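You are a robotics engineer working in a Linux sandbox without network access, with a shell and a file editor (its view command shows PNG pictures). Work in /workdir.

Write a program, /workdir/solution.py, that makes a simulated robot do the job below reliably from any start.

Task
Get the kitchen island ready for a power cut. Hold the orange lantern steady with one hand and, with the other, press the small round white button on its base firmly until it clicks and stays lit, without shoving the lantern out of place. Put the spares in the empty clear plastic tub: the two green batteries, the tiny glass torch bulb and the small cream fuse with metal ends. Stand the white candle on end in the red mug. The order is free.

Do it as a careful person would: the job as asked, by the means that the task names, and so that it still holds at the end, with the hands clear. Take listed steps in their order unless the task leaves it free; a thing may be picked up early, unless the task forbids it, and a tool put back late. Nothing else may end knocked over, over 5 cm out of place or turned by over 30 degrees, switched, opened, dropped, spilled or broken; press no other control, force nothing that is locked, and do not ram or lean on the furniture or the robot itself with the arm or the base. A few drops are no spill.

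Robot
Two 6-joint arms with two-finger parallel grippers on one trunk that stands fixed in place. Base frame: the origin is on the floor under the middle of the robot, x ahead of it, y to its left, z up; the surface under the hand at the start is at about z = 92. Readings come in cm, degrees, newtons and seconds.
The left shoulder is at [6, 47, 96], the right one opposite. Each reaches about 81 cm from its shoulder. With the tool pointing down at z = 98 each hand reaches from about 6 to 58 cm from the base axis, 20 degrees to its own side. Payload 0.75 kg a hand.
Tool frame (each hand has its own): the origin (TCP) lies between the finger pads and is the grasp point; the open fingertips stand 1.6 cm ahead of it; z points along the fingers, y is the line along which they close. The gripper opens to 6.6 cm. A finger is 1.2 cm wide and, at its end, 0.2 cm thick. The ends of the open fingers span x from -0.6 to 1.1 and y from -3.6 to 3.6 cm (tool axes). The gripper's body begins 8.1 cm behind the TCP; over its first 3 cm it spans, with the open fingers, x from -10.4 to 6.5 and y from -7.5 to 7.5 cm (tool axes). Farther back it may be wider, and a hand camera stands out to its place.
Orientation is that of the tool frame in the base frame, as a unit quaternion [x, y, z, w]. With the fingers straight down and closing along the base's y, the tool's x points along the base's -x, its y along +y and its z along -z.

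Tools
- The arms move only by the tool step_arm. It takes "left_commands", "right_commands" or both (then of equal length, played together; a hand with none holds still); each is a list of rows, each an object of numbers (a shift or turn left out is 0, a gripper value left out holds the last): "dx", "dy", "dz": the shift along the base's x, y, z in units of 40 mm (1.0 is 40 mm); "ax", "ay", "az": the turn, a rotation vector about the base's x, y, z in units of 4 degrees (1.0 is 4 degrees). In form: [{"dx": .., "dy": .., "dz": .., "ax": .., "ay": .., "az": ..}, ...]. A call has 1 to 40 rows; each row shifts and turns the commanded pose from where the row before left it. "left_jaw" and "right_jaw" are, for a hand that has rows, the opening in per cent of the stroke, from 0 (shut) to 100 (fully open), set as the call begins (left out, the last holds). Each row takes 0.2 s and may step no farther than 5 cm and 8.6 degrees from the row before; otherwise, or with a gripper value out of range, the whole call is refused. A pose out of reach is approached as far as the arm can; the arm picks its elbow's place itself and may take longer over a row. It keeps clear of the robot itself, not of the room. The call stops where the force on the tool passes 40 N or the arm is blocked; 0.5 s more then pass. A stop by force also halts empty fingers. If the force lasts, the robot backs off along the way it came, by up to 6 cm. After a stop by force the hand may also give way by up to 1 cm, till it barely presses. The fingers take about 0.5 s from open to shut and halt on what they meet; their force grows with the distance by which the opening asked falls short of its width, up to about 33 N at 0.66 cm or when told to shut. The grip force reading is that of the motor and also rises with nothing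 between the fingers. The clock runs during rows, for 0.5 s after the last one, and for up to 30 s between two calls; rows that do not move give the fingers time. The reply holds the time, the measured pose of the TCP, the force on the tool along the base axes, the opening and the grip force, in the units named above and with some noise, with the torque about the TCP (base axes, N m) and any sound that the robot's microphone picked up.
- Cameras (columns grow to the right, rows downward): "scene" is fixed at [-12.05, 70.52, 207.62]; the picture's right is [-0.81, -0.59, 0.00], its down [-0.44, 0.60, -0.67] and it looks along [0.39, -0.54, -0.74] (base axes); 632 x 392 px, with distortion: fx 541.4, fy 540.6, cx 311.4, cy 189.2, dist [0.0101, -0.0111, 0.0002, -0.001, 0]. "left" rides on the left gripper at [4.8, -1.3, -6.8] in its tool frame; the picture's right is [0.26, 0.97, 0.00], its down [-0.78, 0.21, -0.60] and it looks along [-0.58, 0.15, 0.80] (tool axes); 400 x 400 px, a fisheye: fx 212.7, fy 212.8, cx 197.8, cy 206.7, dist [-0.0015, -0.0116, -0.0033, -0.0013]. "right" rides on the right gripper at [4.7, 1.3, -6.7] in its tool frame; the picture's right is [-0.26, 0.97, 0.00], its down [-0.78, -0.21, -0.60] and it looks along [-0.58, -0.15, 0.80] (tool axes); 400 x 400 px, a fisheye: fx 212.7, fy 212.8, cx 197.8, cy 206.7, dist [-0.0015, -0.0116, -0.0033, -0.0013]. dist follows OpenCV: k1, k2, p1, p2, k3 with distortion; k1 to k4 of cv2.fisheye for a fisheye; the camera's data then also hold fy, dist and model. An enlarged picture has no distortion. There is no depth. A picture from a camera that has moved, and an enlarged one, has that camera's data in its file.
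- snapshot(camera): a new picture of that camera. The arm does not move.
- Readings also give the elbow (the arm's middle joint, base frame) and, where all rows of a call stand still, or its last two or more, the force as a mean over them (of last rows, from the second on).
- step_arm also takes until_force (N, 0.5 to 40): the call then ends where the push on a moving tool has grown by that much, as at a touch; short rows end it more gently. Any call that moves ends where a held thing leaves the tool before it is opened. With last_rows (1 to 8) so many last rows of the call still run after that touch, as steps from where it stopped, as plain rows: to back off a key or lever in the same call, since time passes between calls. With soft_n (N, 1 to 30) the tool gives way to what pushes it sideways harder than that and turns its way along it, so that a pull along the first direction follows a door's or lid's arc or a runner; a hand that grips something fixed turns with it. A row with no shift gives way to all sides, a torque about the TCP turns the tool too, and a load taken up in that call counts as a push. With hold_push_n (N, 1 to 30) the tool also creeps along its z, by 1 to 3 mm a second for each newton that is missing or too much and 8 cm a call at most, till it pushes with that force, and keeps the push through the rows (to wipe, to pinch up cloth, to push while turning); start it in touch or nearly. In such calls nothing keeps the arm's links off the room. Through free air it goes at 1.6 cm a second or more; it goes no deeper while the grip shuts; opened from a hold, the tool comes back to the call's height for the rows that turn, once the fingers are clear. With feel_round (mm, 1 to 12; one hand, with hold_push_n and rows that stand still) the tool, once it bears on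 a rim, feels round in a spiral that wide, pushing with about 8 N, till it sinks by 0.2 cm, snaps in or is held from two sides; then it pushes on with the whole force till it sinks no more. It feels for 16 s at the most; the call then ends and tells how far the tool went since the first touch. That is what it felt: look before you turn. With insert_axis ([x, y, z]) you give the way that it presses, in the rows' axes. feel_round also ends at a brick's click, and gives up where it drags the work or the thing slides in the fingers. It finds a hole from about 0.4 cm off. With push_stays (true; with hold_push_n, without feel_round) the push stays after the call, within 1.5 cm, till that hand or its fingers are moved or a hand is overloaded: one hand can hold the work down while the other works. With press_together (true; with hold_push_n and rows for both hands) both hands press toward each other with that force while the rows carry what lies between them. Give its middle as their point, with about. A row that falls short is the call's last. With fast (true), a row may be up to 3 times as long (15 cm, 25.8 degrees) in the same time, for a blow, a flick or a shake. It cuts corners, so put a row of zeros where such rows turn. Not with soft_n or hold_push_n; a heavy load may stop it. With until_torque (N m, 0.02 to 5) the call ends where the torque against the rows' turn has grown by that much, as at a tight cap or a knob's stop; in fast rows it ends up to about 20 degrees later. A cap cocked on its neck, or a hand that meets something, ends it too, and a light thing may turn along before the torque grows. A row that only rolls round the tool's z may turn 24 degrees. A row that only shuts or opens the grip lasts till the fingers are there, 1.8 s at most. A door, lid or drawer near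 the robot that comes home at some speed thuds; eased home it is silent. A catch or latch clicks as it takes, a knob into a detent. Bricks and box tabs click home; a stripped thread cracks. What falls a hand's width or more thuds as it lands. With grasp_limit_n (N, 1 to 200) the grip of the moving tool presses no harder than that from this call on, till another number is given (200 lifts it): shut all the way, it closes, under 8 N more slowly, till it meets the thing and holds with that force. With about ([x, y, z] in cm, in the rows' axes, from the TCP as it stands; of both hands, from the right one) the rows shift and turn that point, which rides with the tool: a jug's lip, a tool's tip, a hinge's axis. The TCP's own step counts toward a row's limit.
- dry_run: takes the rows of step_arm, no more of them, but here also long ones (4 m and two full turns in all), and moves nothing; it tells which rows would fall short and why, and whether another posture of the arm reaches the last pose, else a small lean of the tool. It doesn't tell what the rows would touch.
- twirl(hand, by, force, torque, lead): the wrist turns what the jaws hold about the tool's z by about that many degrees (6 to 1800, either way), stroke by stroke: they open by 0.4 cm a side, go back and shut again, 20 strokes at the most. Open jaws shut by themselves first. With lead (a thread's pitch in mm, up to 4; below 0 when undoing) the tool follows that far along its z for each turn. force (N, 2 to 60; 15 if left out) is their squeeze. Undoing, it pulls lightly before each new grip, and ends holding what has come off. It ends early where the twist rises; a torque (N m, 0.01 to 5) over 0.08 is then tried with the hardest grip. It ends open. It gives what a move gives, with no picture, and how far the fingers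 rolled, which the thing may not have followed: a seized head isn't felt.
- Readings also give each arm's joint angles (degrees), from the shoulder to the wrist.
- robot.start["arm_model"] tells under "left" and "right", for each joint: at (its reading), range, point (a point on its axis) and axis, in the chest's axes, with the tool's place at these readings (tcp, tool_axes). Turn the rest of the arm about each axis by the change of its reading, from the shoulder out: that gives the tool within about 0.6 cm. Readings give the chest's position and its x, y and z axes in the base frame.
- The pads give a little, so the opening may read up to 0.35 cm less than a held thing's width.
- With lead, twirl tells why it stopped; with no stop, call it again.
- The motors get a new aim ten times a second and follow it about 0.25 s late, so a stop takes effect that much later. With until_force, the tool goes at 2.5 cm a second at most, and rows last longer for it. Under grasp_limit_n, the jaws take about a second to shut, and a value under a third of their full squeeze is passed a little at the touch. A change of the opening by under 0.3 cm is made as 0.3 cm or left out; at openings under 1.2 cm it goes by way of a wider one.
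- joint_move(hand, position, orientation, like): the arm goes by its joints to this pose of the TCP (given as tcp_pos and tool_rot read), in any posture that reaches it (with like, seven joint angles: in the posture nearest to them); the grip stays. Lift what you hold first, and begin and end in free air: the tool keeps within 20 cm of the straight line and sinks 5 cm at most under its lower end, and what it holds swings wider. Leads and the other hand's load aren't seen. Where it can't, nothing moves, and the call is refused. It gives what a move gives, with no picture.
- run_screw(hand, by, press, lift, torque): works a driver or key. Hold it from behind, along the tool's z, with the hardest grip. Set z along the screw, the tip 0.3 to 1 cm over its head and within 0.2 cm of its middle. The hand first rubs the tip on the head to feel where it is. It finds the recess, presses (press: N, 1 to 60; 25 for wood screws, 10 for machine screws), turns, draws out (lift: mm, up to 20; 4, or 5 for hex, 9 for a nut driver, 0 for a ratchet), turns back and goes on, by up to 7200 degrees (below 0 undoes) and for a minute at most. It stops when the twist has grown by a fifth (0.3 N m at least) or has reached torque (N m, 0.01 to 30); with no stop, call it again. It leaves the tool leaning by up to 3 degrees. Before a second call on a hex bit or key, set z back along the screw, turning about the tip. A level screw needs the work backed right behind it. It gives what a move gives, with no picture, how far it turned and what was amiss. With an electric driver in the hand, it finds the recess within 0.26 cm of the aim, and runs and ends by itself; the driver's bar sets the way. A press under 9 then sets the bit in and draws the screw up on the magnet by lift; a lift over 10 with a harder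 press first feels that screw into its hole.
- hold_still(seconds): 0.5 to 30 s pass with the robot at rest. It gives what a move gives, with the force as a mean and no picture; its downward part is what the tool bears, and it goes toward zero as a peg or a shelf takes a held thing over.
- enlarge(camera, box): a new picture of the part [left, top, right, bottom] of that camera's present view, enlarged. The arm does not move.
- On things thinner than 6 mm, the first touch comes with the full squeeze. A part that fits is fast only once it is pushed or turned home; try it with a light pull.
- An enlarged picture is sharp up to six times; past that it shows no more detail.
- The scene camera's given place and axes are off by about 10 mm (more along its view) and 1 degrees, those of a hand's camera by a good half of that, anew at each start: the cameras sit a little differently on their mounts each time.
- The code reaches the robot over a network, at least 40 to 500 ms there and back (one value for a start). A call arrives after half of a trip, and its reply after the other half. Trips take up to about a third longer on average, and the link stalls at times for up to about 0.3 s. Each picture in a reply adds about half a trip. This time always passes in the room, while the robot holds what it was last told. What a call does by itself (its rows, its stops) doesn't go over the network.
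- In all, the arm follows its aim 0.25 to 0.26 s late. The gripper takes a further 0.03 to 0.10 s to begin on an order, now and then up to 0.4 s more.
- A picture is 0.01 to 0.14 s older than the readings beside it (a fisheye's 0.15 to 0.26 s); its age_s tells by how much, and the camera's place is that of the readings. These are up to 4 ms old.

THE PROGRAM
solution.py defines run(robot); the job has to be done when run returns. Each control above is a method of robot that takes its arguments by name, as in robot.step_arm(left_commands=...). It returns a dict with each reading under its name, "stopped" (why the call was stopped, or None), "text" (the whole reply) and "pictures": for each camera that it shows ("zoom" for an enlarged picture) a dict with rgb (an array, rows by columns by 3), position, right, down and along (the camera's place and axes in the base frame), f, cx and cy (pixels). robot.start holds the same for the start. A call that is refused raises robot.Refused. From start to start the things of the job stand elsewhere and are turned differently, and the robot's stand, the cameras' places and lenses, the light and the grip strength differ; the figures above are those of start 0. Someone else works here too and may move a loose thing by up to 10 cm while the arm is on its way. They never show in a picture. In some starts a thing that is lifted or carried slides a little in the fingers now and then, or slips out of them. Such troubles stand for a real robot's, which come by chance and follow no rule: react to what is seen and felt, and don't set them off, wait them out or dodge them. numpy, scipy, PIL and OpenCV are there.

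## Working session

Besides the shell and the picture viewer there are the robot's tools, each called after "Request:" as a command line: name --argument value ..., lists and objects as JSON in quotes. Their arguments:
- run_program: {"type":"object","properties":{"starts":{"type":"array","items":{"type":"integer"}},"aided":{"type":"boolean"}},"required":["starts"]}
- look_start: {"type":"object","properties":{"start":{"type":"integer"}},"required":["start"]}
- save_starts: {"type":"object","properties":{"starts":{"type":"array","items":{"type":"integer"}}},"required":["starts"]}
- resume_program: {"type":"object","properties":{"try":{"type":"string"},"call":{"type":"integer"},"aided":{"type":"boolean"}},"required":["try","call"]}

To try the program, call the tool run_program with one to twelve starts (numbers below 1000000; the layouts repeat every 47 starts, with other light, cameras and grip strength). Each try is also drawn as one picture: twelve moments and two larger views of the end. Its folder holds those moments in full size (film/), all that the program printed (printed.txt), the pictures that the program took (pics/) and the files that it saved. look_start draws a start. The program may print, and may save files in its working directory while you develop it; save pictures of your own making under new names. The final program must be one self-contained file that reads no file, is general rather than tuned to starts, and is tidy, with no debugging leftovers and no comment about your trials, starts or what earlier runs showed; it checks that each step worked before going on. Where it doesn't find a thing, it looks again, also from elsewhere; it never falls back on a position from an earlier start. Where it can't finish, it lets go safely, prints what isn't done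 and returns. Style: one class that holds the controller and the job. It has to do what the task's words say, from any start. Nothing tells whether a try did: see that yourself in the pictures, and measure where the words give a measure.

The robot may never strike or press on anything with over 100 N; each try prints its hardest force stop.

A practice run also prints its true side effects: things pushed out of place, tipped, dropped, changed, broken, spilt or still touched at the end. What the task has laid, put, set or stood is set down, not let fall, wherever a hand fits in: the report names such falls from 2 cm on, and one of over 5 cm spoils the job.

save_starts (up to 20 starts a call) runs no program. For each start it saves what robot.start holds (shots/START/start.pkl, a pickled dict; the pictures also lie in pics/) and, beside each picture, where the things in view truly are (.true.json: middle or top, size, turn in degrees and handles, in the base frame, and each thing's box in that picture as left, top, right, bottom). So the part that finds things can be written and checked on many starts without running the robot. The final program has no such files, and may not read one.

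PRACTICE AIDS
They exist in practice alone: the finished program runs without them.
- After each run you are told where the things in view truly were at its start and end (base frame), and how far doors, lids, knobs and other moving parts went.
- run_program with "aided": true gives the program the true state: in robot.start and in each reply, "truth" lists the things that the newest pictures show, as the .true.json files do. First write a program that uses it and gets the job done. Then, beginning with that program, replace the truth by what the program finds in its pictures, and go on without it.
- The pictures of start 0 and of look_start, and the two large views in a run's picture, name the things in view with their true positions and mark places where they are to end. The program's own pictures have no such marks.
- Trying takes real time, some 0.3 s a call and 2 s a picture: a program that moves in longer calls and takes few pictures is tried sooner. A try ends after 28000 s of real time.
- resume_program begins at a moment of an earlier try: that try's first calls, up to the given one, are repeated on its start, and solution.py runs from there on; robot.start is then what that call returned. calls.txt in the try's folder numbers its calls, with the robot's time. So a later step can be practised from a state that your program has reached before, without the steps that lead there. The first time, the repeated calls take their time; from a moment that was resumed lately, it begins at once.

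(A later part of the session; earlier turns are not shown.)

```bash
cd /workdir; cat src/70_carry.py; cat src/90_main.py src/99_run.py
```

```text
    # -- picking and placing

    def tub_places(self, kind, tub, count):
        """Random poses for a spare in the tub, what each costs and the way up from it."""
        small = kind in ("fuse", "bulb")
        drop = 0.35 * small + 3.5 * self.random.random(count) ** 4
        facings = about(2, self.random.uniform(0, 360, count)) @ turn(small * self.random.normal(0, 10, (count, 3)))
        centres, radii = thing_spheres(kind)
        lowest = ((centres @ np.swapaxes(facings, 1, 2))[..., 2] - radii).min(1) if small else 0
        origins = on(tub, np.c_[self.random.uniform(-4, 4, (count, 2)), TUB_FLOOR + drop - lowest])
        room = room_for(kind, origins - drop[:, None] * UP, facings, self.standing()[1:])
        costs = (0.8 if small else 3) * drop + 3 * (drop > 1.6) + 4 * np.exp(-np.abs(room) / 0.5)
        return origins, facings, np.where(room > 0.25, costs, np.inf), (TUB_HEIGHT + 2.5 - drop[:, None]) * UP

    def mug_places(self, kind, mug, count):
        """Random poses for the candle on its foot in the mug, what each costs and the way up from it."""
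        facings = about(2, self.random.uniform(0, 360, count)) @ about(1, -90)
        origins = mug.centre + MUG_FLOOR * UP - facings @ SHAPES[kind][0][0]
        return origins, facings, np.zeros(count), np.tile(10.5 * UP, (count, 1))

    def worktop_places(self, kind, worktop, count):
        """Random poses on the free worktop, what each costs and the way up from it."""
        origins = np.c_[self.edge + self.random.uniform(6, 22, count), self.random.uniform(-45, 45, count), np.full(count, TOP)]
        facings = about(2, self.random.uniform(0, 360, count))
        room = room_for(kind, origins, facings, self.standing() + [lambda p: p[..., 0] - self.edge + 1])
        costs = 6 * np.exp(-np.abs(room) / 3) + np.maximum(length(origins - worktop.centre) - 45, 0) / 2
        return origins, facings, np.where(room > 2, costs, np.inf), np.tile(7 * UP, (count, 1))

    def rate_grasps(self, arm, thing, solids, strength=0.0, count=4000):
        """The possible ones of some random grasps, in the thing's own frame, with their ways in and their costs."""
        tcp, tool, cost = grasps(thing.kind, self.random, count)
        back, facing = 7 * unit(UP - tool[:, 2, 1, None] * tool[..., 1] - tool[..., 2]), about(2, thing.yaw)
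        way, reach = self.reach_costs(arm, on(thing, tcp), facing @ tool, back @ facing.T, strength)
        cost = self.with_gaps(arm, way, cost + reach, solids, GRIPS[thing.kind][1])
        return among(SimpleNamespace(tcp=tcp, tool=tool, back=back, way=way.swapaxes(0, 1), cost=cost), np.isfinite(cost))

    def plan_place(self, arm, thing, grasp, target, count=20000):
        """The cheapest way to set a thing down with one of some grasps: in the tub, in the mug or on the worktop."""
        if not len(grasp.cost):
            return None
        grasp = among(grasp, np.arange(count) % len(grasp.cost))
        places = {"tub": self.tub_places, "mug": self.mug_places, "worktop": self.worktop_places}[target.kind]
        origin, facing, cost, back = places(thing.kind, target, count)
        cost = cost + sum(6 * np.exp(-(length(origin - tried) / 2.5) ** 2) for tried in (arm.held.tried if arm.held else []))
        tcp, tool = origin + np.einsum("nij,nj->ni", facing, grasp.tcp), facing @ grasp.tool
        way, reach = self.reach_costs(arm, tcp, tool, back)
        cost = self.with_gaps(arm, way, grasp.cost + cost + reach + effort(grasp.way[:, -1], way[-1]),
                              self.solids(arm, [thing]), GRIPS[thing.kind][0] + 1)
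        best = cost.argmin()
        return SimpleNamespace(arm=arm, grasp=among(grasp, best), origin=origin[best], facing=facing[best], tcp=tcp[best],
                               tool=tool[best], back=back[best], posture=way[-1, best], cost=cost[best])

    def approach(self, arm, thing, grasp):
        """Opens the fingers for a thing and brings them to where the way in to a grasp begins."""
        self.park(self.other(arm))
        if abs(self.width(arm) - GRIPS[thing.kind][1]) > 0.3:
            self.set_jaw(arm, GRIPS[thing.kind][1])
        self.travel(arm, grasp.way[-1])

    def close_in(self, arm, thing, grasp, short=0.0):
        """Moves along the way in to a grasp, up to a share of it short of its end."""
        tool = about(2, thing.yaw) @ grasp.tool
        arm.way_out = on(thing, grasp.tcp + grasp.back), tool
        self.glide(arm, on(thing, grasp.tcp + short * grasp.back), tool, 0.4 if short else 0.2)

    def grip(self, arm, thing, grasp):
        """Shuts the fingers on a thing. It is a setback if they do not come to its width."""
        width, opening, force = GRIPS[thing.kind]
        if not -0.5 < self.set_jaw(arm, 0, force) - width < 0.4:
            self.set_jaw(arm, opening)
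            raise Setback(f"the grip on the {thing.kind} failed")
        arm.held = SimpleNamespace(thing=thing, grasp=grasp, width=arm.opening, posture=self.joints(arm),
                                   spheres=np.zeros((0, 4)), tried=[])

    def check_grip(self, arm):
        """It is a setback if the fingers have lost what they held."""
        if arm.held and self.width(arm) < 0.55 * arm.held.width:
            thing, arm.held = arm.held.thing, None
            self.set_jaw(arm, GRIPS[thing.kind][1])
            if thing.kind == "lantern":
                self.bear(arm, np.zeros(3), self.joints(arm))
            else:
                thing.centre, self.let_go = at_height(self.pose(arm)[0], 0), thing
                self.forget(thing)
            raise Setback(f"the {thing.kind} has slipped out of the {arm.name} hand")

    def lower(self, arm, tcp, tool, beyond):
        """Lowers a load to a pose, or up to some cm beyond it, until it is felt to rest. Gives its height above the pose."""
        self.glide(arm, tcp + 0.9 * UP, tool, within=0.25)
        (here, tool), lag = self.pose(arm), 0
        while lag < 0.3 and here[2] > tcp[2] - beyond + 0.1:
            goal = here - min(0.45, here[2] - tcp[2] + beyond) * UP
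            self.drive(arm, self.line(arm, self.joints(arm), goal, tool), pace=0.5)
            here, tool = self.pose(arm)
            lag = max(lag + here[2] - goal[2] - 0.1, 0)
        self.check_grip(arm)
        return here[2] - tcp[2]

    def release(self, arm, opening):
        """Lets go of the held thing where it is, and notes its pose."""
        (tcp, tool), thing, grasp = self.pose(arm), arm.held.thing, arm.held.grasp
        facing = tool @ grasp.tool.T
        thing.centre, thing.yaw = at_height(tcp - facing @ grasp.tcp, 0), bearing(facing[:, 0])
        self.set_jaw(arm, opening)
        arm.held, self.things = None, self.besides([thing]) + [thing]

    def put(self, arm, target):
        """Sets the held thing down at a target, and tells whether there was a way to."""
        thing, grasp, tried = arm.held.thing, among(arm.held.grasp, None), arm.held.tried
        grasp.way, inside = self.joints(arm)[None, None], target.kind != "worktop"
        place = cheapest([self.plan_place(arm, thing, grasp, target)])
        if place is None or inside and len(tried) > 2:
            return False
        self.travel(arm, place.posture)
        view, planned = self.snap(arm), target.centre
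        if inside:
            self.confirm(target, [view, self.overview(target)])
        tcp = place.tcp + target.centre - planned
        self.check_grip(arm)
        self.glide(arm, tcp + place.back, place.tool, within=0.7)
        arm.way_out = tcp + place.back, place.tool
        tried.append(place.origin)
        if self.lower(arm, tcp, place.tool, {"candle": 0.9, "battery": 0.2}.get(thing.kind, 0)) > 0.8 and len(tried) == 1:
            raise Setback(f"the {thing.kind} comes to rest too high")
        self.release(arm, STROKE if thing.kind == "candle" else GRIPS[thing.kind][0] + 1)
        if inside:
            thing.home, self.let_go = True, thing
        if target.kind == "mug":
            thing.kind, thing.centre = "standing candle", target.centre
        self.withdraw(arm)
        return True

    def pick(self, thing, targets):
        """Takes a thing up so that it can be set down at the first possible one of some targets."""
        if thing.kind == "candle":
            self.find_wick(thing)
        options = [self.rate_grasps(arm, thing, self.solids(arm)) for arm in self.arms]
        for target in targets:
            plan = cheapest(self.plan_place(arm, thing, grasp, target) for arm, grasp in zip(self.arms, options))
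            if plan:
                return self.take(plan.arm, thing, plan.grasp)
        raise Setback(f"no hand can take the {thing.kind}")

    def take(self, arm, thing, grasp):
        """Closes in on a thing, checking its place on the way, grips it and lifts it."""
        self.approach(arm, thing, grasp)
        for short in (0.45, 0):
            self.confirm(thing, [self.snap(arm)])
            self.close_in(arm, thing, grasp, short)
        self.grip(arm, thing, grasp)
        centres, radii = thing_spheres(thing.kind)
        arm.held.spheres, self.things = np.c_[(centres - grasp.tcp) @ grasp.tool, radii], self.besides([thing])
        self.withdraw(arm)
        self.check_grip(arm)
        return arm

    def deliver(self, kind, container, count=1):
        """Sees to it that a container holds count things of a kind.

        A thing goes by way of the worktop if it needs another grip or the other arm.
        """
        container = self.obtain(container)
        self.check_delivery(container)
        while sum(thing.kind.endswith(kind) for thing in self.contents(container.kind)) < count:
            nearby = worktop_before(min(self.arms, key=lambda arm: length(arm.shoulder - container.centre)))
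            arm = next((arm for arm in self.arms if arm.held), None) or self.pick(self.obtain(kind), [container, nearby])
            if not self.put(arm, container):
                self.put(arm, nearby)
                raise Setback(f"the {kind} has to be gripped anew")
            self.check_delivery(container)

    def look_into(self, container):
        """Views of a container from a hand above it and from the scene camera. Corrects its pose by them."""
        arm = min(self.arms, key=lambda arm: length(self.pose(arm)[0] - container.centre))
        above = self.look_at(arm, container.centre + 4 * UP, 18, slant=20, without=[container] + self.contents(container.kind))
        self.park(arm)
        views = [view for view in (above, self.overview(container)) if view]
        self.confirm(container, views)
        return views

    def shows_inside(self, thing, container, views):
        """Whether views show a thing in a container. Notes where it has come to rest."""
        found = self.sight("standing candle" if container.kind == "mug" else thing.kind, views, container.centre,
                           reach=4.8 if container.kind == "tub" else 2.8, without=[thing, container])
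        if found:
            thing.kind, thing.centre, thing.yaw = found.kind, found.centre, found.yaw
        return bool(found)

    def check_delivery(self, container):
        """Looks for the thing that last left a hand, if that was at a container.

        One that slipped has to show inside. One that was set down inside may be hidden, but must not show outside.
        """
        thing = self.let_go
        if thing and length(thing.centre - container.centre) < 12:
            views = self.look_into(container)
            self.let_go = None
            if self.shows_inside(thing, container, views):
                thing.home, self.things = True, self.besides([thing]) + [thing]
            elif thing.home:
                stray = self.sight(thing.kind.split()[-1], views, container.centre)
                if stray and stray.score > 1.2 * ENOUGH[stray.kind]:
                    self.things = self.besides([thing]) + [stray]
                    raise Setback(f"the {stray.kind} lies beside the {container.kind}")
            for other in self.contents(container.kind):
                if other is not thing:
                    self.shows_inside(other, container, views)
        self.let_go = None

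    def unload(self):
        """Sets down on the worktop whatever the hands still hold."""
        for arm in self.arms:
            if arm.held and not self.put(arm, worktop_before(arm)):
                raise Setback(f"there is no room for the {arm.held.thing.kind}")

    # -- the job as a whole

    def recover(self):
        """Brings the hands clear of the things and the empty ones to rest, and looks for things that have moved."""
        self.call("hold_still", seconds=1.0)
        for arm in sorted(self.arms, key=lambda arm: arm.held is not None):
            self.check_grip(arm)
            if arm.held and arm.held.thing.kind == "lantern":
                self.let_go_of_handle(arm)
            self.withdraw(arm)
        for arm in self.arms:
            self.park(arm)
        self.review()

    def attempt(self, step, *arguments, tries=7):
        """Carries out a step, afresh after each setback, and tells whether it worked."""
        for _ in range(tries):
            try:
                if self.things:
                    self.recover()
                step(*arguments)
                return True
            except Exception as trouble:
                self.report(trouble)
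        return False

    def report(self, trouble):
        print(f"Setback: {trouble}.")

    def run(self):
        """Does the whole job, comes back once to the steps that failed, and prints what is not done."""
        steps = {"put the fuse in the tub": (self.deliver, "fuse", "tub"),
                 "put the bulb in the tub": (self.deliver, "bulb", "tub"),
                 "put one battery in the tub": (self.deliver, "battery", "tub"),
                 "put the other battery in the tub": (self.deliver, "battery", "tub", 2),
                 "stand the candle in the mug": (self.deliver, "candle", "mug"),
                 "light the lantern": (self.light_lantern,)}
        undone = list(steps)
        if self.attempt(self.survey, tries=3):
            for name in 2 * undone:
                if name in undone and self.attempt(*steps[name]):
                    undone.remove(name)
                elif name in undone and not self.attempt(self.unload):
                    break
            for name, step in (("put the lantern back as it stood", self.restore_lantern), ("clear the hands", self.unload)):
                if not self.attempt(step):
                    undone.append(name)
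        print("Not done: " + "; ".join(undone) + "." if undone else "The job is done.")


def run(robot):
    PowerCutJob(robot).run()
```

```bash
cd /workdir; cat src/80_lantern.py; cat dev/full.py dev/trace_job.py dev/show.sh dev/edit.py
```

```text
    # -- the lantern

    def plan_press(self, lantern, count=30000):
        """The cheapest way to hold the lantern, at some pose, with one hand and press its button with the other."""
        others = self.standing([self.known("lantern")]) + [MAST]
        body, plans = thing_solids(lantern), []
        for presser in self.arms:
            holder = self.other(presser)
            tcp, tool, cost = presses(lantern, self.random, count)
            way, reach = self.reach_costs(presser, tcp, tool, 5 * heading(lantern.yaw - 90), strength=6)
            solids = others + [eased(part, on(lantern, BUTTON)) for part in body]
            cost = self.with_gaps(presser, way, cost + reach, solids, 0, most=count // 6)
            best = cost.argmin()
            if np.isfinite(cost[best]):
                presser_solids = [solid for q in way[[0, -1], best] for solid in arm_solids(presser, q)]
                holds = self.rate_grasps(holder, lantern, others + body + presser_solids, strength=3, count=2000)
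                if len(holds.cost):
                    plans.append(SimpleNamespace(presser=presser, tool=tool[best], posture=way[-1, best],
                                                 grasp=among(holds, holds.cost.argmin()), cost=cost[best] + holds.cost.min()))
        return cheapest(plans)

    def plan_shift(self, lantern, goal):
        """The cheapest clear way for the lantern to a pose: the poses along it, where it may rest, and its lift.

        It needs no lift for a turn, which can take it a little way too.
        """
        solids = self.standing([lantern]) + [lambda p: p[..., 0] - self.edge + 8]
        shift, swing, plans = goal.centre - lantern.centre, wrap(goal.yaw - lantern.yaw), []
        for swing in (swing, swing - 360 * np.sign(swing))[:1 + (abs(swing) > 100)]:
            share = np.linspace(0, 1, int(max(length(shift), abs(swing) / 6)) + 2)
            centres, yaws = lantern.centre + share[:, None] * shift, lantern.yaw + share * swing
            rooms = {lift: room_for("lantern", centres + 0.8 * lift * UP, about(2, yaws), solids) for lift in (0, 2, 7)}
            needed = min(1.0, rooms[0][0] - 0.2, rooms[0][-1] - 0.2)
            plans += [SimpleNamespace(centres=centres, yaws=yaws, rests=rooms[0] > needed, lift=lift,
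                                      cost=abs(swing) / 90 + 0.8 * length(shift) + 1.5 * lift)
                      for lift in rooms if rooms[lift].min() > needed and (lift or length(shift) < 0.8 + abs(swing) / 40)]
        return cheapest(plans)

    def pressing_pose(self, lantern):
        """The pose, as near to its own as may be, at which the lantern can be held and its button reached."""
        plan = self.plan_press(lantern)
        best, least = lantern, plan.cost - 5 + 3 * self.misses if plan else np.inf
        distances = np.r_[np.zeros(40), np.sort(self.random.uniform(1, 22, 1200))]
        yaws = np.r_[np.linspace(0, 360, 40, endpoint=False), self.random.uniform(0, 360, 1200)]
        centres = (self.lantern_place or lantern).centre + distances[:, None] * heading(self.random.uniform(0, 360, len(yaws)))
        reaches = np.array([length(centres + 10 * heading(yaws - 90) - arm.shoulder) for arm in self.arms])
        holds = np.array([length(centres - arm.shoulder) for arm in self.arms[::-1]])
        room = room_for("lantern", centres, about(2, yaws), self.standing([lantern]))
        likely = (room > 1) & (centres[:, 0] > self.edge + 6.5) & ((reaches < 76) & (holds < 74)).any(0)
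        for i in np.flatnonzero(likely):
            if 0.8 * distances[i] + 3 > least:
                break
            goal = make_thing("lantern", centres[i], yaws[i])
            shift = self.plan_shift(lantern, goal)
            plan = shift and shift.cost + 2.5 < least and self.plan_press(goal, 2400)
            if plan and plan.cost + shift.cost < least and self.can_follow(lantern, shift):
                best, least = goal, plan.cost + shift.cost
        return best

    def can_follow(self, lantern, shift):
        """Whether the arms can take the lantern all along a way, in one stroke or several."""
        first = 0
        while first < len(shift.yaws) - 1:
            stroke = cheapest(self.plan_stroke(arm, lantern, shift, first) for arm in self.arms)
            if stroke is None:
                return False
            first = stroke.last
        return True

    def plan_stroke(self, arm, lantern, shift, first=0):
        """The grasp with which an arm takes the lantern farthest and most easily along its way, from a step of it on."""
        solids, count = self.solids(arm, [lantern]), len(shift.yaws)
        start = make_thing("lantern", shift.centres[first], shift.yaws[first])
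        grasp = self.rate_grasps(arm, start, solids + thing_solids(start), count=2500)
        q, going = grasp.way[:, 0], np.arange(len(grasp.cost))
        strain, costs = np.zeros(len(going)), np.full((count, len(going)), np.inf)
        for step in range(first, count):
            facing = about(2, shift.yaws[step])
            tcp, tool = shift.centres[step] + grasp.tcp[going] @ facing.T, facing @ grasp.tool[going]
            lifted, down, away = (self.solve(arm, tcp + offset, tool, np.sign(q[:, 4]))
                                  for offset in (shift.lift * UP, 0, grasp.back[going] @ facing.T))
            able = (comfort(arm, lifted) > 0) & (lifted[:, 2] - arm.crook > 34) & (np.abs(lifted - q).max(1) < 25)
            able[able] = self.gap(arm, lifted[able], solids, GRIPS["lantern"][1]) > 1.5
            strain[going] = np.maximum(strain[going], np.exp((62 + 25 * (shift.lift > 0) - lifted[:, 2]) / 12))
            ends = going[able & (np.minimum(comfort(arm, down), comfort(arm, away)) > 0) & shift.rests[step] & (step > first)]
            costs[step, ends] = (5 + grasp.cost[ends] + 6 * grasp.tool[ends, 2, 1] ** 2 + strain[ends]) / (step - first + 1e-3)
            q, going = lifted[able], going[able]
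        costs[-1] *= 0.7
        if not np.isfinite(costs).any():
            return None
        last, best = np.unravel_index(costs.argmin(), costs.shape)
        return SimpleNamespace(arm=arm, grasp=among(grasp, best), last=last, cost=costs[last, best])

    def see_lantern(self):
        """Follows the lantern with the scene camera. Its score tells how well it shows."""
        lantern = self.obtain("lantern")
        view = self.overview(lantern)
        found = settle(settle(lantern, [view], 1.5, self.random), [view], 0.5, self.random)
        anew = self.detect("lantern", [view], lantern.centre, without=[lantern])
        if anew and anew.score > found.score + 0.07:
            found = anew
        if found.score > ENOUGH["lantern"]:
            lantern.centre, lantern.yaw = found.centre, found.yaw
        lantern.score = found.score
        return lantern

    def take_handle(self, arm, lantern, grasp):
        """Grips the lantern's handle, and gives the lantern's pose as that hand sees it."""
        planned = lantern.centre
        self.approach(arm, lantern, grasp)
        if length(self.see_lantern().centre - planned) > 1.5:
            raise Setback("the lantern has been moved")
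        seen = settle(lantern, [self.glance(arm)], 0.5, self.random, free_height=True)
        if max(lantern.score, 1.4 * seen.score) < ENOUGH["lantern"]:
            raise Setback("the lantern does not show where it was")
        if length(seen.centre - lantern.centre) > 1.3:
            seen = lantern
        self.lantern_place = self.lantern_place or make_thing("lantern", lantern.centre, lantern.yaw)
        self.close_in(arm, seen, grasp)
        self.grip(arm, lantern, grasp)
        return seen

    def move_lantern(self, goal, within):
        """Brings the lantern by its handle to within some cm of a pose, in as many strokes as it takes."""
        for _ in range(8):
            lantern = self.see_lantern()
            if length(goal.centre - lantern.centre) < within and abs(wrap(goal.yaw - lantern.yaw)) < 6 * within:
                return lantern
            shift = self.plan_shift(lantern, goal)
            stroke = shift and cheapest(self.plan_stroke(arm, lantern, shift) for arm in self.arms)
            if not stroke:
                raise Setback("there is no way to move the lantern")
            self.stroke(lantern, shift, stroke)
        raise Setback("the lantern does not come to its place")

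    def stroke(self, lantern, shift, stroke):
        """Takes up most of the lantern's weight, moves it some steps along its way and lets go of it."""
        arm, steps = stroke.arm, slice(stroke.last + 1)
        lever = about(2, self.take_handle(arm, lantern, stroke.grasp).yaw) @ stroke.grasp.tcp
        (tcp, tool), turns = self.pose(arm), about(2, shift.yaws[steps] - shift.yaws[0])
        tcps = tcp - lever + turns @ lever + shift.centres[steps] - shift.centres[0] + shift.lift * UP
        self.bear(arm, RELIEF * UP, self.joints(arm))
        if shift.lift:
            self.glide(arm, tcps[0], tool, pace=0.4)
        self.drive(arm, self.solve(arm, tcps, turns @ tool, np.sign(self.joints(arm)[4]))[1:], pace=0.4 if shift.lift else 0.9)
        if shift.lift:
            self.glide(arm, tcps[-1] + (1.2 - shift.lift) * UP, turns[-1] @ tool, within=0.3, pace=0.4)
        self.check_grip(arm)
        self.let_go_of_handle(arm)
        self.park(arm)

    def let_go_of_handle(self, arm):
        """Rests the lantern on the worktop where it is and takes the hand away."""
        grasp, (tcp, tool) = arm.held.grasp, self.pose(arm)
        rest = np.r_[tcp[:2], self.pose(arm, arm.held.posture)[0][2]]
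        if tcp[2] > rest[2] + 0.3:
            self.drive(arm, self.line(arm, self.joints(arm), rest, tool), pace=0.4)
        self.bear(arm, np.zeros(3), self.joints(arm))
        tcp, tool = self.pose(arm)
        arm.way_out = tcp + tool @ grasp.tool.T @ grasp.back, tool
        self.release(arm, GRIPS["lantern"][1])
        self.withdraw(arm)

    def find_button(self, arm, lantern, tool):
        """Brings a shut hand close before the button, locating that from two views on the way."""
        button, views = make_thing("button", lantern.centre, lantern.yaw), []
        inward = heading(lantern.yaw + 90)
        for back, spread in ((2.2, 0.9), (1.5, 0.5)):
            views.append(self.glance(arm))
            button = settle(button, views, spread, self.random, free_height=True)
            if button.score < ENOUGH["button"]:
                raise Setback("the button does not show")
            tcp = on(button, BUTTON) - touch_points(tool, inward)
            arm.way_out = tcp - 5 * inward, tool
            self.glide(arm, tcp - back * inward, tool, within=0.25)
        return tcp, inward

    def push_button(self, arm, tcp, inward):
        """Feeds a fingertip forward until the button clicks, presses it home and eases off again."""
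        tool, holder = self.pose(arm)[1], self.other(arm)
        for back in (1.0, 0.5):
            self.drive(arm, self.line(arm, self.joints(arm), tcp - back * inward, tool), pace=0.5)
        pushed, gained = 0.0, 1.0
        while pushed < 24 and not self.clicked:
            q, (here, facing) = self.joints(arm), self.pose(arm)
            depth = (here - tcp) @ inward
            aside = here - tcp - depth * inward
            if length(aside) > 0.8 or depth > 1.4:
                break
            step = self.solve(arm, here - 0.4 * aside + 0.2 * (gained > 0.06) * inward, facing, np.sign(q[4])) - q
            if gained <= 0.06:
                step, pushed = step + joint_torques(arm, q, 2 * inward) / STIFFNESS, pushed + 2
                if pushed > 10:
                    self.bear(holder, -(pushed + 2) * UP, holder.held.posture)
            self.clicked = "click" in str(self.shift_aim(arm, arm.aim + step).get("heard"))
            gained = (self.pose(arm)[0] - here) @ inward
        if self.clicked:
            for _ in range(3):
                self.shift_aim(arm, arm.aim + joint_torques(arm, self.joints(arm), 2 * inward) / STIFFNESS)
        self.shift_aim(arm, self.aim_for(arm, self.joints(arm)))

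    def light_lantern(self):
        """Holds the lantern down by its handle and presses its button with the other hand."""
        if self.clicked:
            return
        lantern = self.move_lantern(self.pressing_pose(self.see_lantern()), within=1.6)
        plan = self.plan_press(lantern)
        if plan is None:
            raise Setback("the hands cannot reach both handle and button")
        presser, holder = plan.presser, self.other(plan.presser)
        self.set_jaw(presser, 0)
        self.take_handle(holder, lantern, plan.grasp)
        self.misses += 1
        self.travel(presser, plan.posture)
        self.bear(holder, -12 * UP, holder.held.posture)
        self.push_button(presser, *self.find_button(presser, lantern, plan.tool))
        self.withdraw(presser)
        self.let_go_of_handle(holder)
        if not self.clicked:
            raise Setback("the button did not click")

    def restore_lantern(self):
        """Puts the lantern back as it stood, if it had to be turned or moved."""
        if self.lantern_place:
            self.move_lantern(self.lantern_place, within=1.0)
import sys,shutil; sys.path.insert(0,'/workdir/dev')
import trace_job, harness
def run(robot):
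    shutil.copy('/workdir/dev/job.py','job.py')
    harness.main(robot, lambda r: trace_job.Traced(r).run())
"""Development only: a job that logs what it does, beside the truth where there is one."""
import sys,time,pickle; sys.path.insert(0,'/workdir/dev')
import job
from job import *
import harness, aid
def name(x):
    if isinstance(x,SimpleNamespace): return getattr(x,'kind',None) or getattr(x,'name','*')
    return x if isinstance(x,(str,int,float)) else '.'
def brief(t): return f'{t.kind}({t.centre[0]:.1f},{t.centre[1]:.1f},{t.centre[2]-TOP:.1f},{t.yaw:.0f})'
class Traced(PowerCutJob):
    depth=0; truth=[]; raw=[]
    def say(s,*a): print(f'{len(s.robot.log)-1:4d} {s.robot.t:6.0f}s'+' '*s.depth,*a)
    def call(s,control,**k):
        r=super().call(control,**k)
        if r.get('truth') and r.get('pictures'): s.raw=r['truth']; s.truth=aid.from_truth(r['truth'])
        return r
    def true(s,thing):
        T=[t for t in s.truth if t.kind==thing.kind.split()[-1]]
        if not T: return '-'
        t=min(T,key=lambda t:length(t.centre-thing.centre)); d=thing.centre-t.centre
        return f'err({d[0]:.1f},{d[1]:.1f},{wrap(thing.yaw-t.yaw):.0f}) z{t.z-TOP:.1f} t{t.tilt}'
    def confirm(s,thing,views,**k):
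        b=brief(thing)
        try: super().confirm(thing,views,**k)
        finally: s.say('confirm',b,'->',brief(thing),f'{s.score:.2f}','reg' if getattr(views[0],'points',None) is not None else 'UNREG',s.true(thing))
    def take_stock(s,views):
        super().take_stock(views); s.truth=aid.from_truth(s.robot.start.get('truth',[]))
        s.say('stock',len(views),'views; edge',s.edge,'scene',s.scene_error)
        for t in s.things: s.say('  ',brief(t),f'{t.score:.2f}',s.true(t))
        for v in views: v.cues={}
        pickle.dump(dict(views=views,edge=s.edge,things=s.things),open('survey.pkl','wb'))
    def set_jaw(s,arm,opening,*a):
        w=super().set_jaw(arm,opening,*a); p,R=s.pose(arm); s.say('jaw',arm.name,opening,'->',w,'F',s.reply[arm.name+'_finger_force'],'tip',p+R@TIP-TOP*UP,'z',R[:,2],'q',s.joints(arm).round(0)); return w
    def detect(s,kind,*a,**k):
        t=super().detect(kind,*a,**k)
        if s.depth>2 or s.robot.t>70: s.say('detect',kind,t and (brief(t),round(t.score,2),s.true(t)))
        return t
    def plan_place(s,arm,thing,grasp,target,**k):
        p=super().plan_place(arm,thing,grasp,target,**k)
        s.say('plan',arm.name,len(grasp.cost),'grasps ->',name(target),p and f'{p.cost:.1f} at {p.origin-TOP*UP} z {p.tool[:,2]}'); return p
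    def lower(s,arm,tcp,*a,**k):
        h=super().lower(arm,tcp,*a,**k); s.say('lowered',s.pose(arm)[0]-tcp,'width',s.width(arm)); return h
def wrapped(m):
    f=getattr(Traced,m)
    def g(s,*a,**k):
        s.say(m,*[name(x) for x in a]); s.depth+=1
        try: return f(s,*a,**k)
        finally: s.depth-=1
    setattr(Traced,m,g)
for m in 'deliver pick put take take_handle release find_wick check_delivery unload recover stroke light_lantern restore_lantern press hold'.split():
    if hasattr(Traced,m): wrapped(m)
_settle=job.settle
def settle(*a,**k):
    t=_settle(*a,**k)
    if sys._getframe(1).f_code.co_name=='confirm': Traced.score=t.score
    return t
job.settle=settle
_w=job.wick_contrast
def wick(*a): c=_w(*a); print('      wick',round(float(c),3)); return c
job.wick_contrast=wick
def after(m,text):
    f=getattr(Traced,m)
    def g(s,*a,**k):
        r=f(s,*a,**k); t=text(s,r,*a)
        if t: s.say(m,t)
        return r
    setattr(Traced,m,g)
def lantern_truth(s):
    if 'truth' not in s.robot.start: return ''
    s.call('snapshot',camera='scene')
    return str([(t['centre'],t.get('yaw'),t.get('tilt')) for t in s.raw if 'wind-up' in t['name']]+[t['now'] for t in s.raw if 'switch' in t['name']])
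after('pressing_pose',lambda s,r,L:brief(L)+' -> '+brief(r))
after('plan_press',lambda s,r,L,*a:None if a else r and f'{r.presser.name} {r.cost:.1f} push {heading(L.yaw+90)@r.tool} q {r.posture.round(0)} hold z {r.grasp.tool[:,2]} q {r.grasp.way[0].round(0)}' or 'none')
after('plan_stroke',lambda s,r,arm,L,sh,*a:not a and r and f'{arm.name} {r.last}/{len(sh.yaws)-1} lift {sh.lift} cost {r.cost:.1f} y_z {r.grasp.tool[2,1]:.2f}')
after('find_button',lambda s,r,arm,L,tool:f'{(r[0]+touch_points(tool,r[1])-on(L,BUTTON))@about(2,L.yaw)} '+lantern_truth(s))
after('let_go_of_handle',lambda s,r,arm:lantern_truth(s))
after('bear',lambda s,r,arm,f,q:f'{f} moved {s.pose(arm)[0]-s.pose(arm,q)[0]} F {s.force(arm)} '+lantern_truth(s))
_pb=Traced.push_button
def push_button(s,arm,tcp,inward):
    R=about(2,bearing(inward)-90)
    def shift_aim(a,aim):
        r=PowerCutJob.shift_aim(s,a,aim); s.say('  push',(s.pose(a)[0]-tcp)@R,'F',(s.force(a)@R).round(0),'heard',r.get('heard'),lantern_truth(s) if s.clicked or r.get('heard') else ''); return r
    s.shift_aim=shift_aim
    try: _pb(s,arm,tcp,inward)
    finally: del s.shift_aim
Traced.push_button=push_button
_sl=Traced.let_go_of_handle
def let_go_of_handle(s,arm): s.say('before set down',lantern_truth(s),s.width(arm)); _sl(s,arm)
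Traced.let_go_of_handle=let_go_of_handle
after('see_lantern',lambda s,r:brief(r)+f' {r.score:.2f} '+s.true(r))
after('take_handle',lambda s,r,*a:'seen '+brief(r)+f' {r.score:.2f} '+lantern_truth(s))
def report(s,trouble):
    import traceback
    s.say('SETBACK',trouble)
    if not isinstance(trouble,(Setback,s.robot.Refused)): traceback.print_exc(file=sys.stdout)
Traced.report=report
after('shows_inside',lambda s,r,t,c,v:f'{brief(t)} {r} '+s.true(t))
after('route',lambda s,r,arm,*a:'NONE' if r is None else len(r)>2 and f'{len(r)} legs')
#!/bin/bash
# brief view of runs
for d in runs/$1*; do echo == $d; grep -E "SETBACK|Traceback|Error|STOPPED|REFUSED|SOUND|Not done|is done|real time|NONE|shows_inside.*False|pressing_pose|plan_stroke|plan_press${2:+|$2}" $d/log.txt | cut -c1-${3:-150}; done
def sub(f,a,b,n=1):
    f='/workdir/src/'+f; s=open(f).read(); assert s.count(a)>=1,(f,a[:70]); open(f,'w').write(s.replace(a,b) if n==0 else s.replace(a,b,n))
def between(f,a,b,new):
    f='/workdir/src/'+f; s=open(f).read(); i=s.index(a); j=s.index(b,i+1) if b else len(s); open(f,'w').write(s[:i]+new+s[j:])
```

```bash
cd /workdir; cat dev/harness.py dev/feas.py dev/aid.py dev/replay.py; ls runs | tail -20; ls shots/0 shots/0/pics; cat dev/evalfind.py | head -60
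```

```text
"""Development only: records every call, and replays records."""
import pickle, sys, time, traceback, contextlib, numpy as np
np.set_printoptions(suppress=True,linewidth=200,precision=2)
class Recorder:
    def __init__(s,robot): s._r=robot; s.start=robot.start; s.Refused=robot.Refused; s.log=[('start',{},robot.start)]; s.t=0
    def __getattr__(s,name):
        if name[0]=='_': raise AttributeError(name)
        def call(**k):
            try: r=getattr(s._r,name)(**k)
            except s.Refused as e: s.log.append((name,k,{'refused':str(e)})); print('   REFUSED',name,e); raise
            s.log.append((name,k,r)); s.t=r.get('time',s.t)
            if r.get('stopped'): print('   STOPPED',len(s.log)-1,r['stopped'])
            for a in r:
                if 'sound' in a or 'hear' in a: print('   SOUND',len(s.log)-1,a,r[a])
            return r
        return call
class End(BaseException): pass
class Replay:
    class Refused(Exception): pass
    def __init__(s,run,stop=None): s.log=pickle.load(open(run+'/log.pkl','rb')); s.start=s.log[0][2]; s.n=0; s.stop=stop or len(s.log)
    def __getattr__(s,name):
        if name[0]=='_': raise AttributeError(name)
        def call(**k):
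            s.n+=1
            if s.n>=min(s.stop,len(s.log)): raise End('end')
            n,kk,r=s.log[s.n]
            if n!=name: raise End(f'diverged at {s.n}: {name} vs {n}')
            if 'refused' in r: raise s.Refused(r['refused'])
            return r
        return call
def main(robot,body):
    rec=Recorder(robot); t0=time.time()
    with open('log.txt','w',buffering=1) as f, contextlib.redirect_stdout(f):
        try: body(rec)
        except Exception: traceback.print_exc(file=f); err=traceback.format_exc()[-300:]
        else: err=''
        print('real time',round(time.time()-t0),'cpu',round(time.process_time()))
    pickle.dump(rec.log,open('log.pkl','wb'))
    if err: print(err)
import sys,pickle,time; sys.path.insert(0,'/workdir/dev')
from job import *
import truth,aid
np.set_printoptions(precision=1,suppress=True,linewidth=200)
class F(PowerCutJob):
    def joints(s,arm): return s.rest[arm.name]
def make(s):
    j=F(SimpleNamespace(start=pickle.load(open(f'/workdir/shots/{s}/start.pkl','rb')))); j.rest={a.name:j.rest_posture(a) for a in j.arms}
    T=truth.things(s); j.things=aid.from_truth(T)
    dr=[t for t in T if 'drawer' in t['name'] and t.get('handles')]; gl=[t for t in T if t['name']=='juice glass']
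    j.edge=pickle.load(open('/workdir/dev/edges.pkl','rb'))[s]
    return j
if __name__=='__main__':
  for s in map(int,sys.argv[1:]):
    j=make(s); t0=time.time()
    j.things=[t for t in j.things if t.kind in('lantern','tub','mug')]
    m=j.known('mug'); j.things.append(make_thing('standing candle',m.centre))
    L=j.known('lantern'); j.lantern_place=make_thing('lantern',L.centre,L.yaw)
    g=j.pressing_pose(L); t1=time.time()-t0; p=j.plan_press(g); out=''
    if g is not L:
        for n in range(8):
            if length(g.centre-L.centre)<0.1 and abs(wrap(g.yaw-L.yaw))<1: break
            sh=j.plan_shift(L,g); st=sh and cheapest(j.plan_stroke(a,L,sh) for a in j.arms)
            if not st: out+=' STUCK'; break
            out+=f' [{st.arm.name[0]} {st.last}/{len(sh.yaws)-1} lift{sh.lift} y{st.grasp.tool[2,1]:.1f} b{st.grasp.way[0,2]:.0f}]'; L.centre,L.yaw=sh.centres[st.last],sh.yaws[st.last]
    P=j.lantern_place
    print(f'{s:2d} e{j.edge:.0f} {t1:.0f}s L{P.centre[:2]}{P.yaw:.0f} shift {length(g.centre-P.centre):.1f} turn {wrap(g.yaw-P.yaw):.0f}',p and f'{p.presser.name} {p.cost:.1f} bend {p.posture[2]:.0f}/{p.grasp.way[0,2]:.0f}',out,flush=True)
from job import *
KINDS={'wind-up lantern':'lantern','torch battery':'battery','food tub':'tub','torch bulb':'bulb','cartridge fuse':'fuse','household candle':'candle','red mug':'mug'}
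def from_truth(T):
    out=[]
    for t in T:
        k=KINDS.get(t['name'])
        if not k: continue
        c=np.array(t['centre'],float); yaw=t['yaw']
        if k=='mug': c=c-heading(yaw)*1.95
        if k in('bulb','fuse','candle'): yaw+=90
        if k=='candle' and t.get('tilt',0)>90: yaw+=180
        if k=='bulb': yaw+=180
        th=make_thing(k,at_height(c,0),wrap(yaw)); th.z=c[2]; th.tilt=t.get('tilt'); out.append(th)
    return out
"""Replays a run with the job.py stored in its folder; keeps the views given to detect/confirm for experiments."""
import sys,pickle,importlib.util,io,contextlib,os
sys.path.insert(0,'/workdir/dev')
run=os.path.abspath(sys.argv[1]); spec=importlib.util.spec_from_file_location('job',run+'/job.py'); job=importlib.util.module_from_spec(spec); sys.modules['job']=job; spec.loader.exec_module(job)
import trace_job,harness,copy
from types import SimpleNamespace
os.chdir('/tmp'); cases=[]
def bare(v): return v and SimpleNamespace(**{k:({} if k=='cues' else x) for k,x in vars(v).items() if k!='arm'})
class R(trace_job.Traced):
    def keep(s,what,kind,views,point,k):
        cases.append(dict(n=len(s.robot.log)-1,what=what,kind=kind,views=[bare(v) for v in views],point=point,reach=k.get('reach'),
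            things=copy.deepcopy(s.besides(k.get('without',()))),left_out=copy.deepcopy(list(k.get('without',()))),edge=s.edge,truth=copy.deepcopy(s.truth)))
    def sight(s,kind,views,point,**k): s.keep('sight',kind,views,point,k); return super().sight(kind,views,point,**k)
    def confirm(s,thing,views,**k): s.keep('confirm',thing.kind,views,thing.centre,dict(without=[thing])); return super().confirm(thing,views,**k)
rec=harness.Recorder(harness.Replay(run,int(sys.argv[2]) if len(sys.argv)>2 else None))
with contextlib.redirect_stdout(io.StringIO()):
    try: R(rec).run(); e='done'
    except harness.End as x: e=x
print(e,len(cases),'cases'); pickle.dump(cases,open(run+'/cases.pkl','wb'))
011_start28
012_start18
012_start5
013_start0
013_start11
014_start0
014_start4
015_start1
015_start14
015_start33
015_start4
016_start0
016_start4
017_start0
018_start14
018_start4
019_start1
019_start11
019_start14
019_start6
shots/0:
pics
start.pkl

shots/0/pics:
000_left.json
000_left.png
000_left.true.json
000_right.json
000_right.png
000_right.true.json
000_scene.json
000_scene.png
000_scene.true.json
import sys,time; sys.path.insert(0,'/workdir/dev')
from data import *
mode=sys.argv[1] if len(sys.argv)>1 else 'all'
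rnd=np.random.default_rng(0)
for s,D,T in load(sys.argv[2] if len(sys.argv)>2 else 'runs/*/survey.pkl'):
    views={'all':D['views'],'scene':D['views'][:1],'hand':D['views'][1:]}[mode]; e=max(D['edge'],29); known=[]; out=''; t0=time.time()
    for k in 'lantern','mug','battery','battery','tub','candle','fuse','bulb':
        vs=[hiding(v,known) for v in views]
        free=lambda p:np.all([np.ones(p.shape[:-1],bool)]+[x(p)>0.5 for t in known for x in thing_solids(t)],axis=0)
        C=candidates(k,vs,np.array([e-1,-62]),np.array([e+31,62]),free,rnd)
        if not C: out+=f' {k[:3]} NONE'; continue
        c=C[0]; known.append(c); ev=''
        if k=='lantern':
            x=facing_evidence(c,vs); ev=f' ev{abs(x):.1f}'
            if x<0: c.yaw+=180
        second=max([u.score for u in C if length(u.centre-c.centre)>(9 if k=='candle' else 3)]+[0])
        tt=[t for t in T if t.kind==k and length(t.centre-c.centre)<(4 if k=='candle' else 1.6)]
        if tt:
            per={'tub':90,'fuse':180,'candle':180,'bulb':180,'battery':1}.get(k,360); dy=(c.yaw-tt[0].yaw+per/2)%per-per/2
            out+=f' {k[:3]} {c.score:.2f}/{second:.2f} {length(c.centre-tt[0].centre):.1f}'+(f' YAW{dy:.0f}' if abs(dy)>6 else '')+ev
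        else: out+=f' {k[:3]} WRONG {c.score:.2f}@{c.centre[0]-e:.0f},{c.centre[1]:.0f}'
    print(f'{s:2d} {time.time()-t0:.0f}s',out)
```

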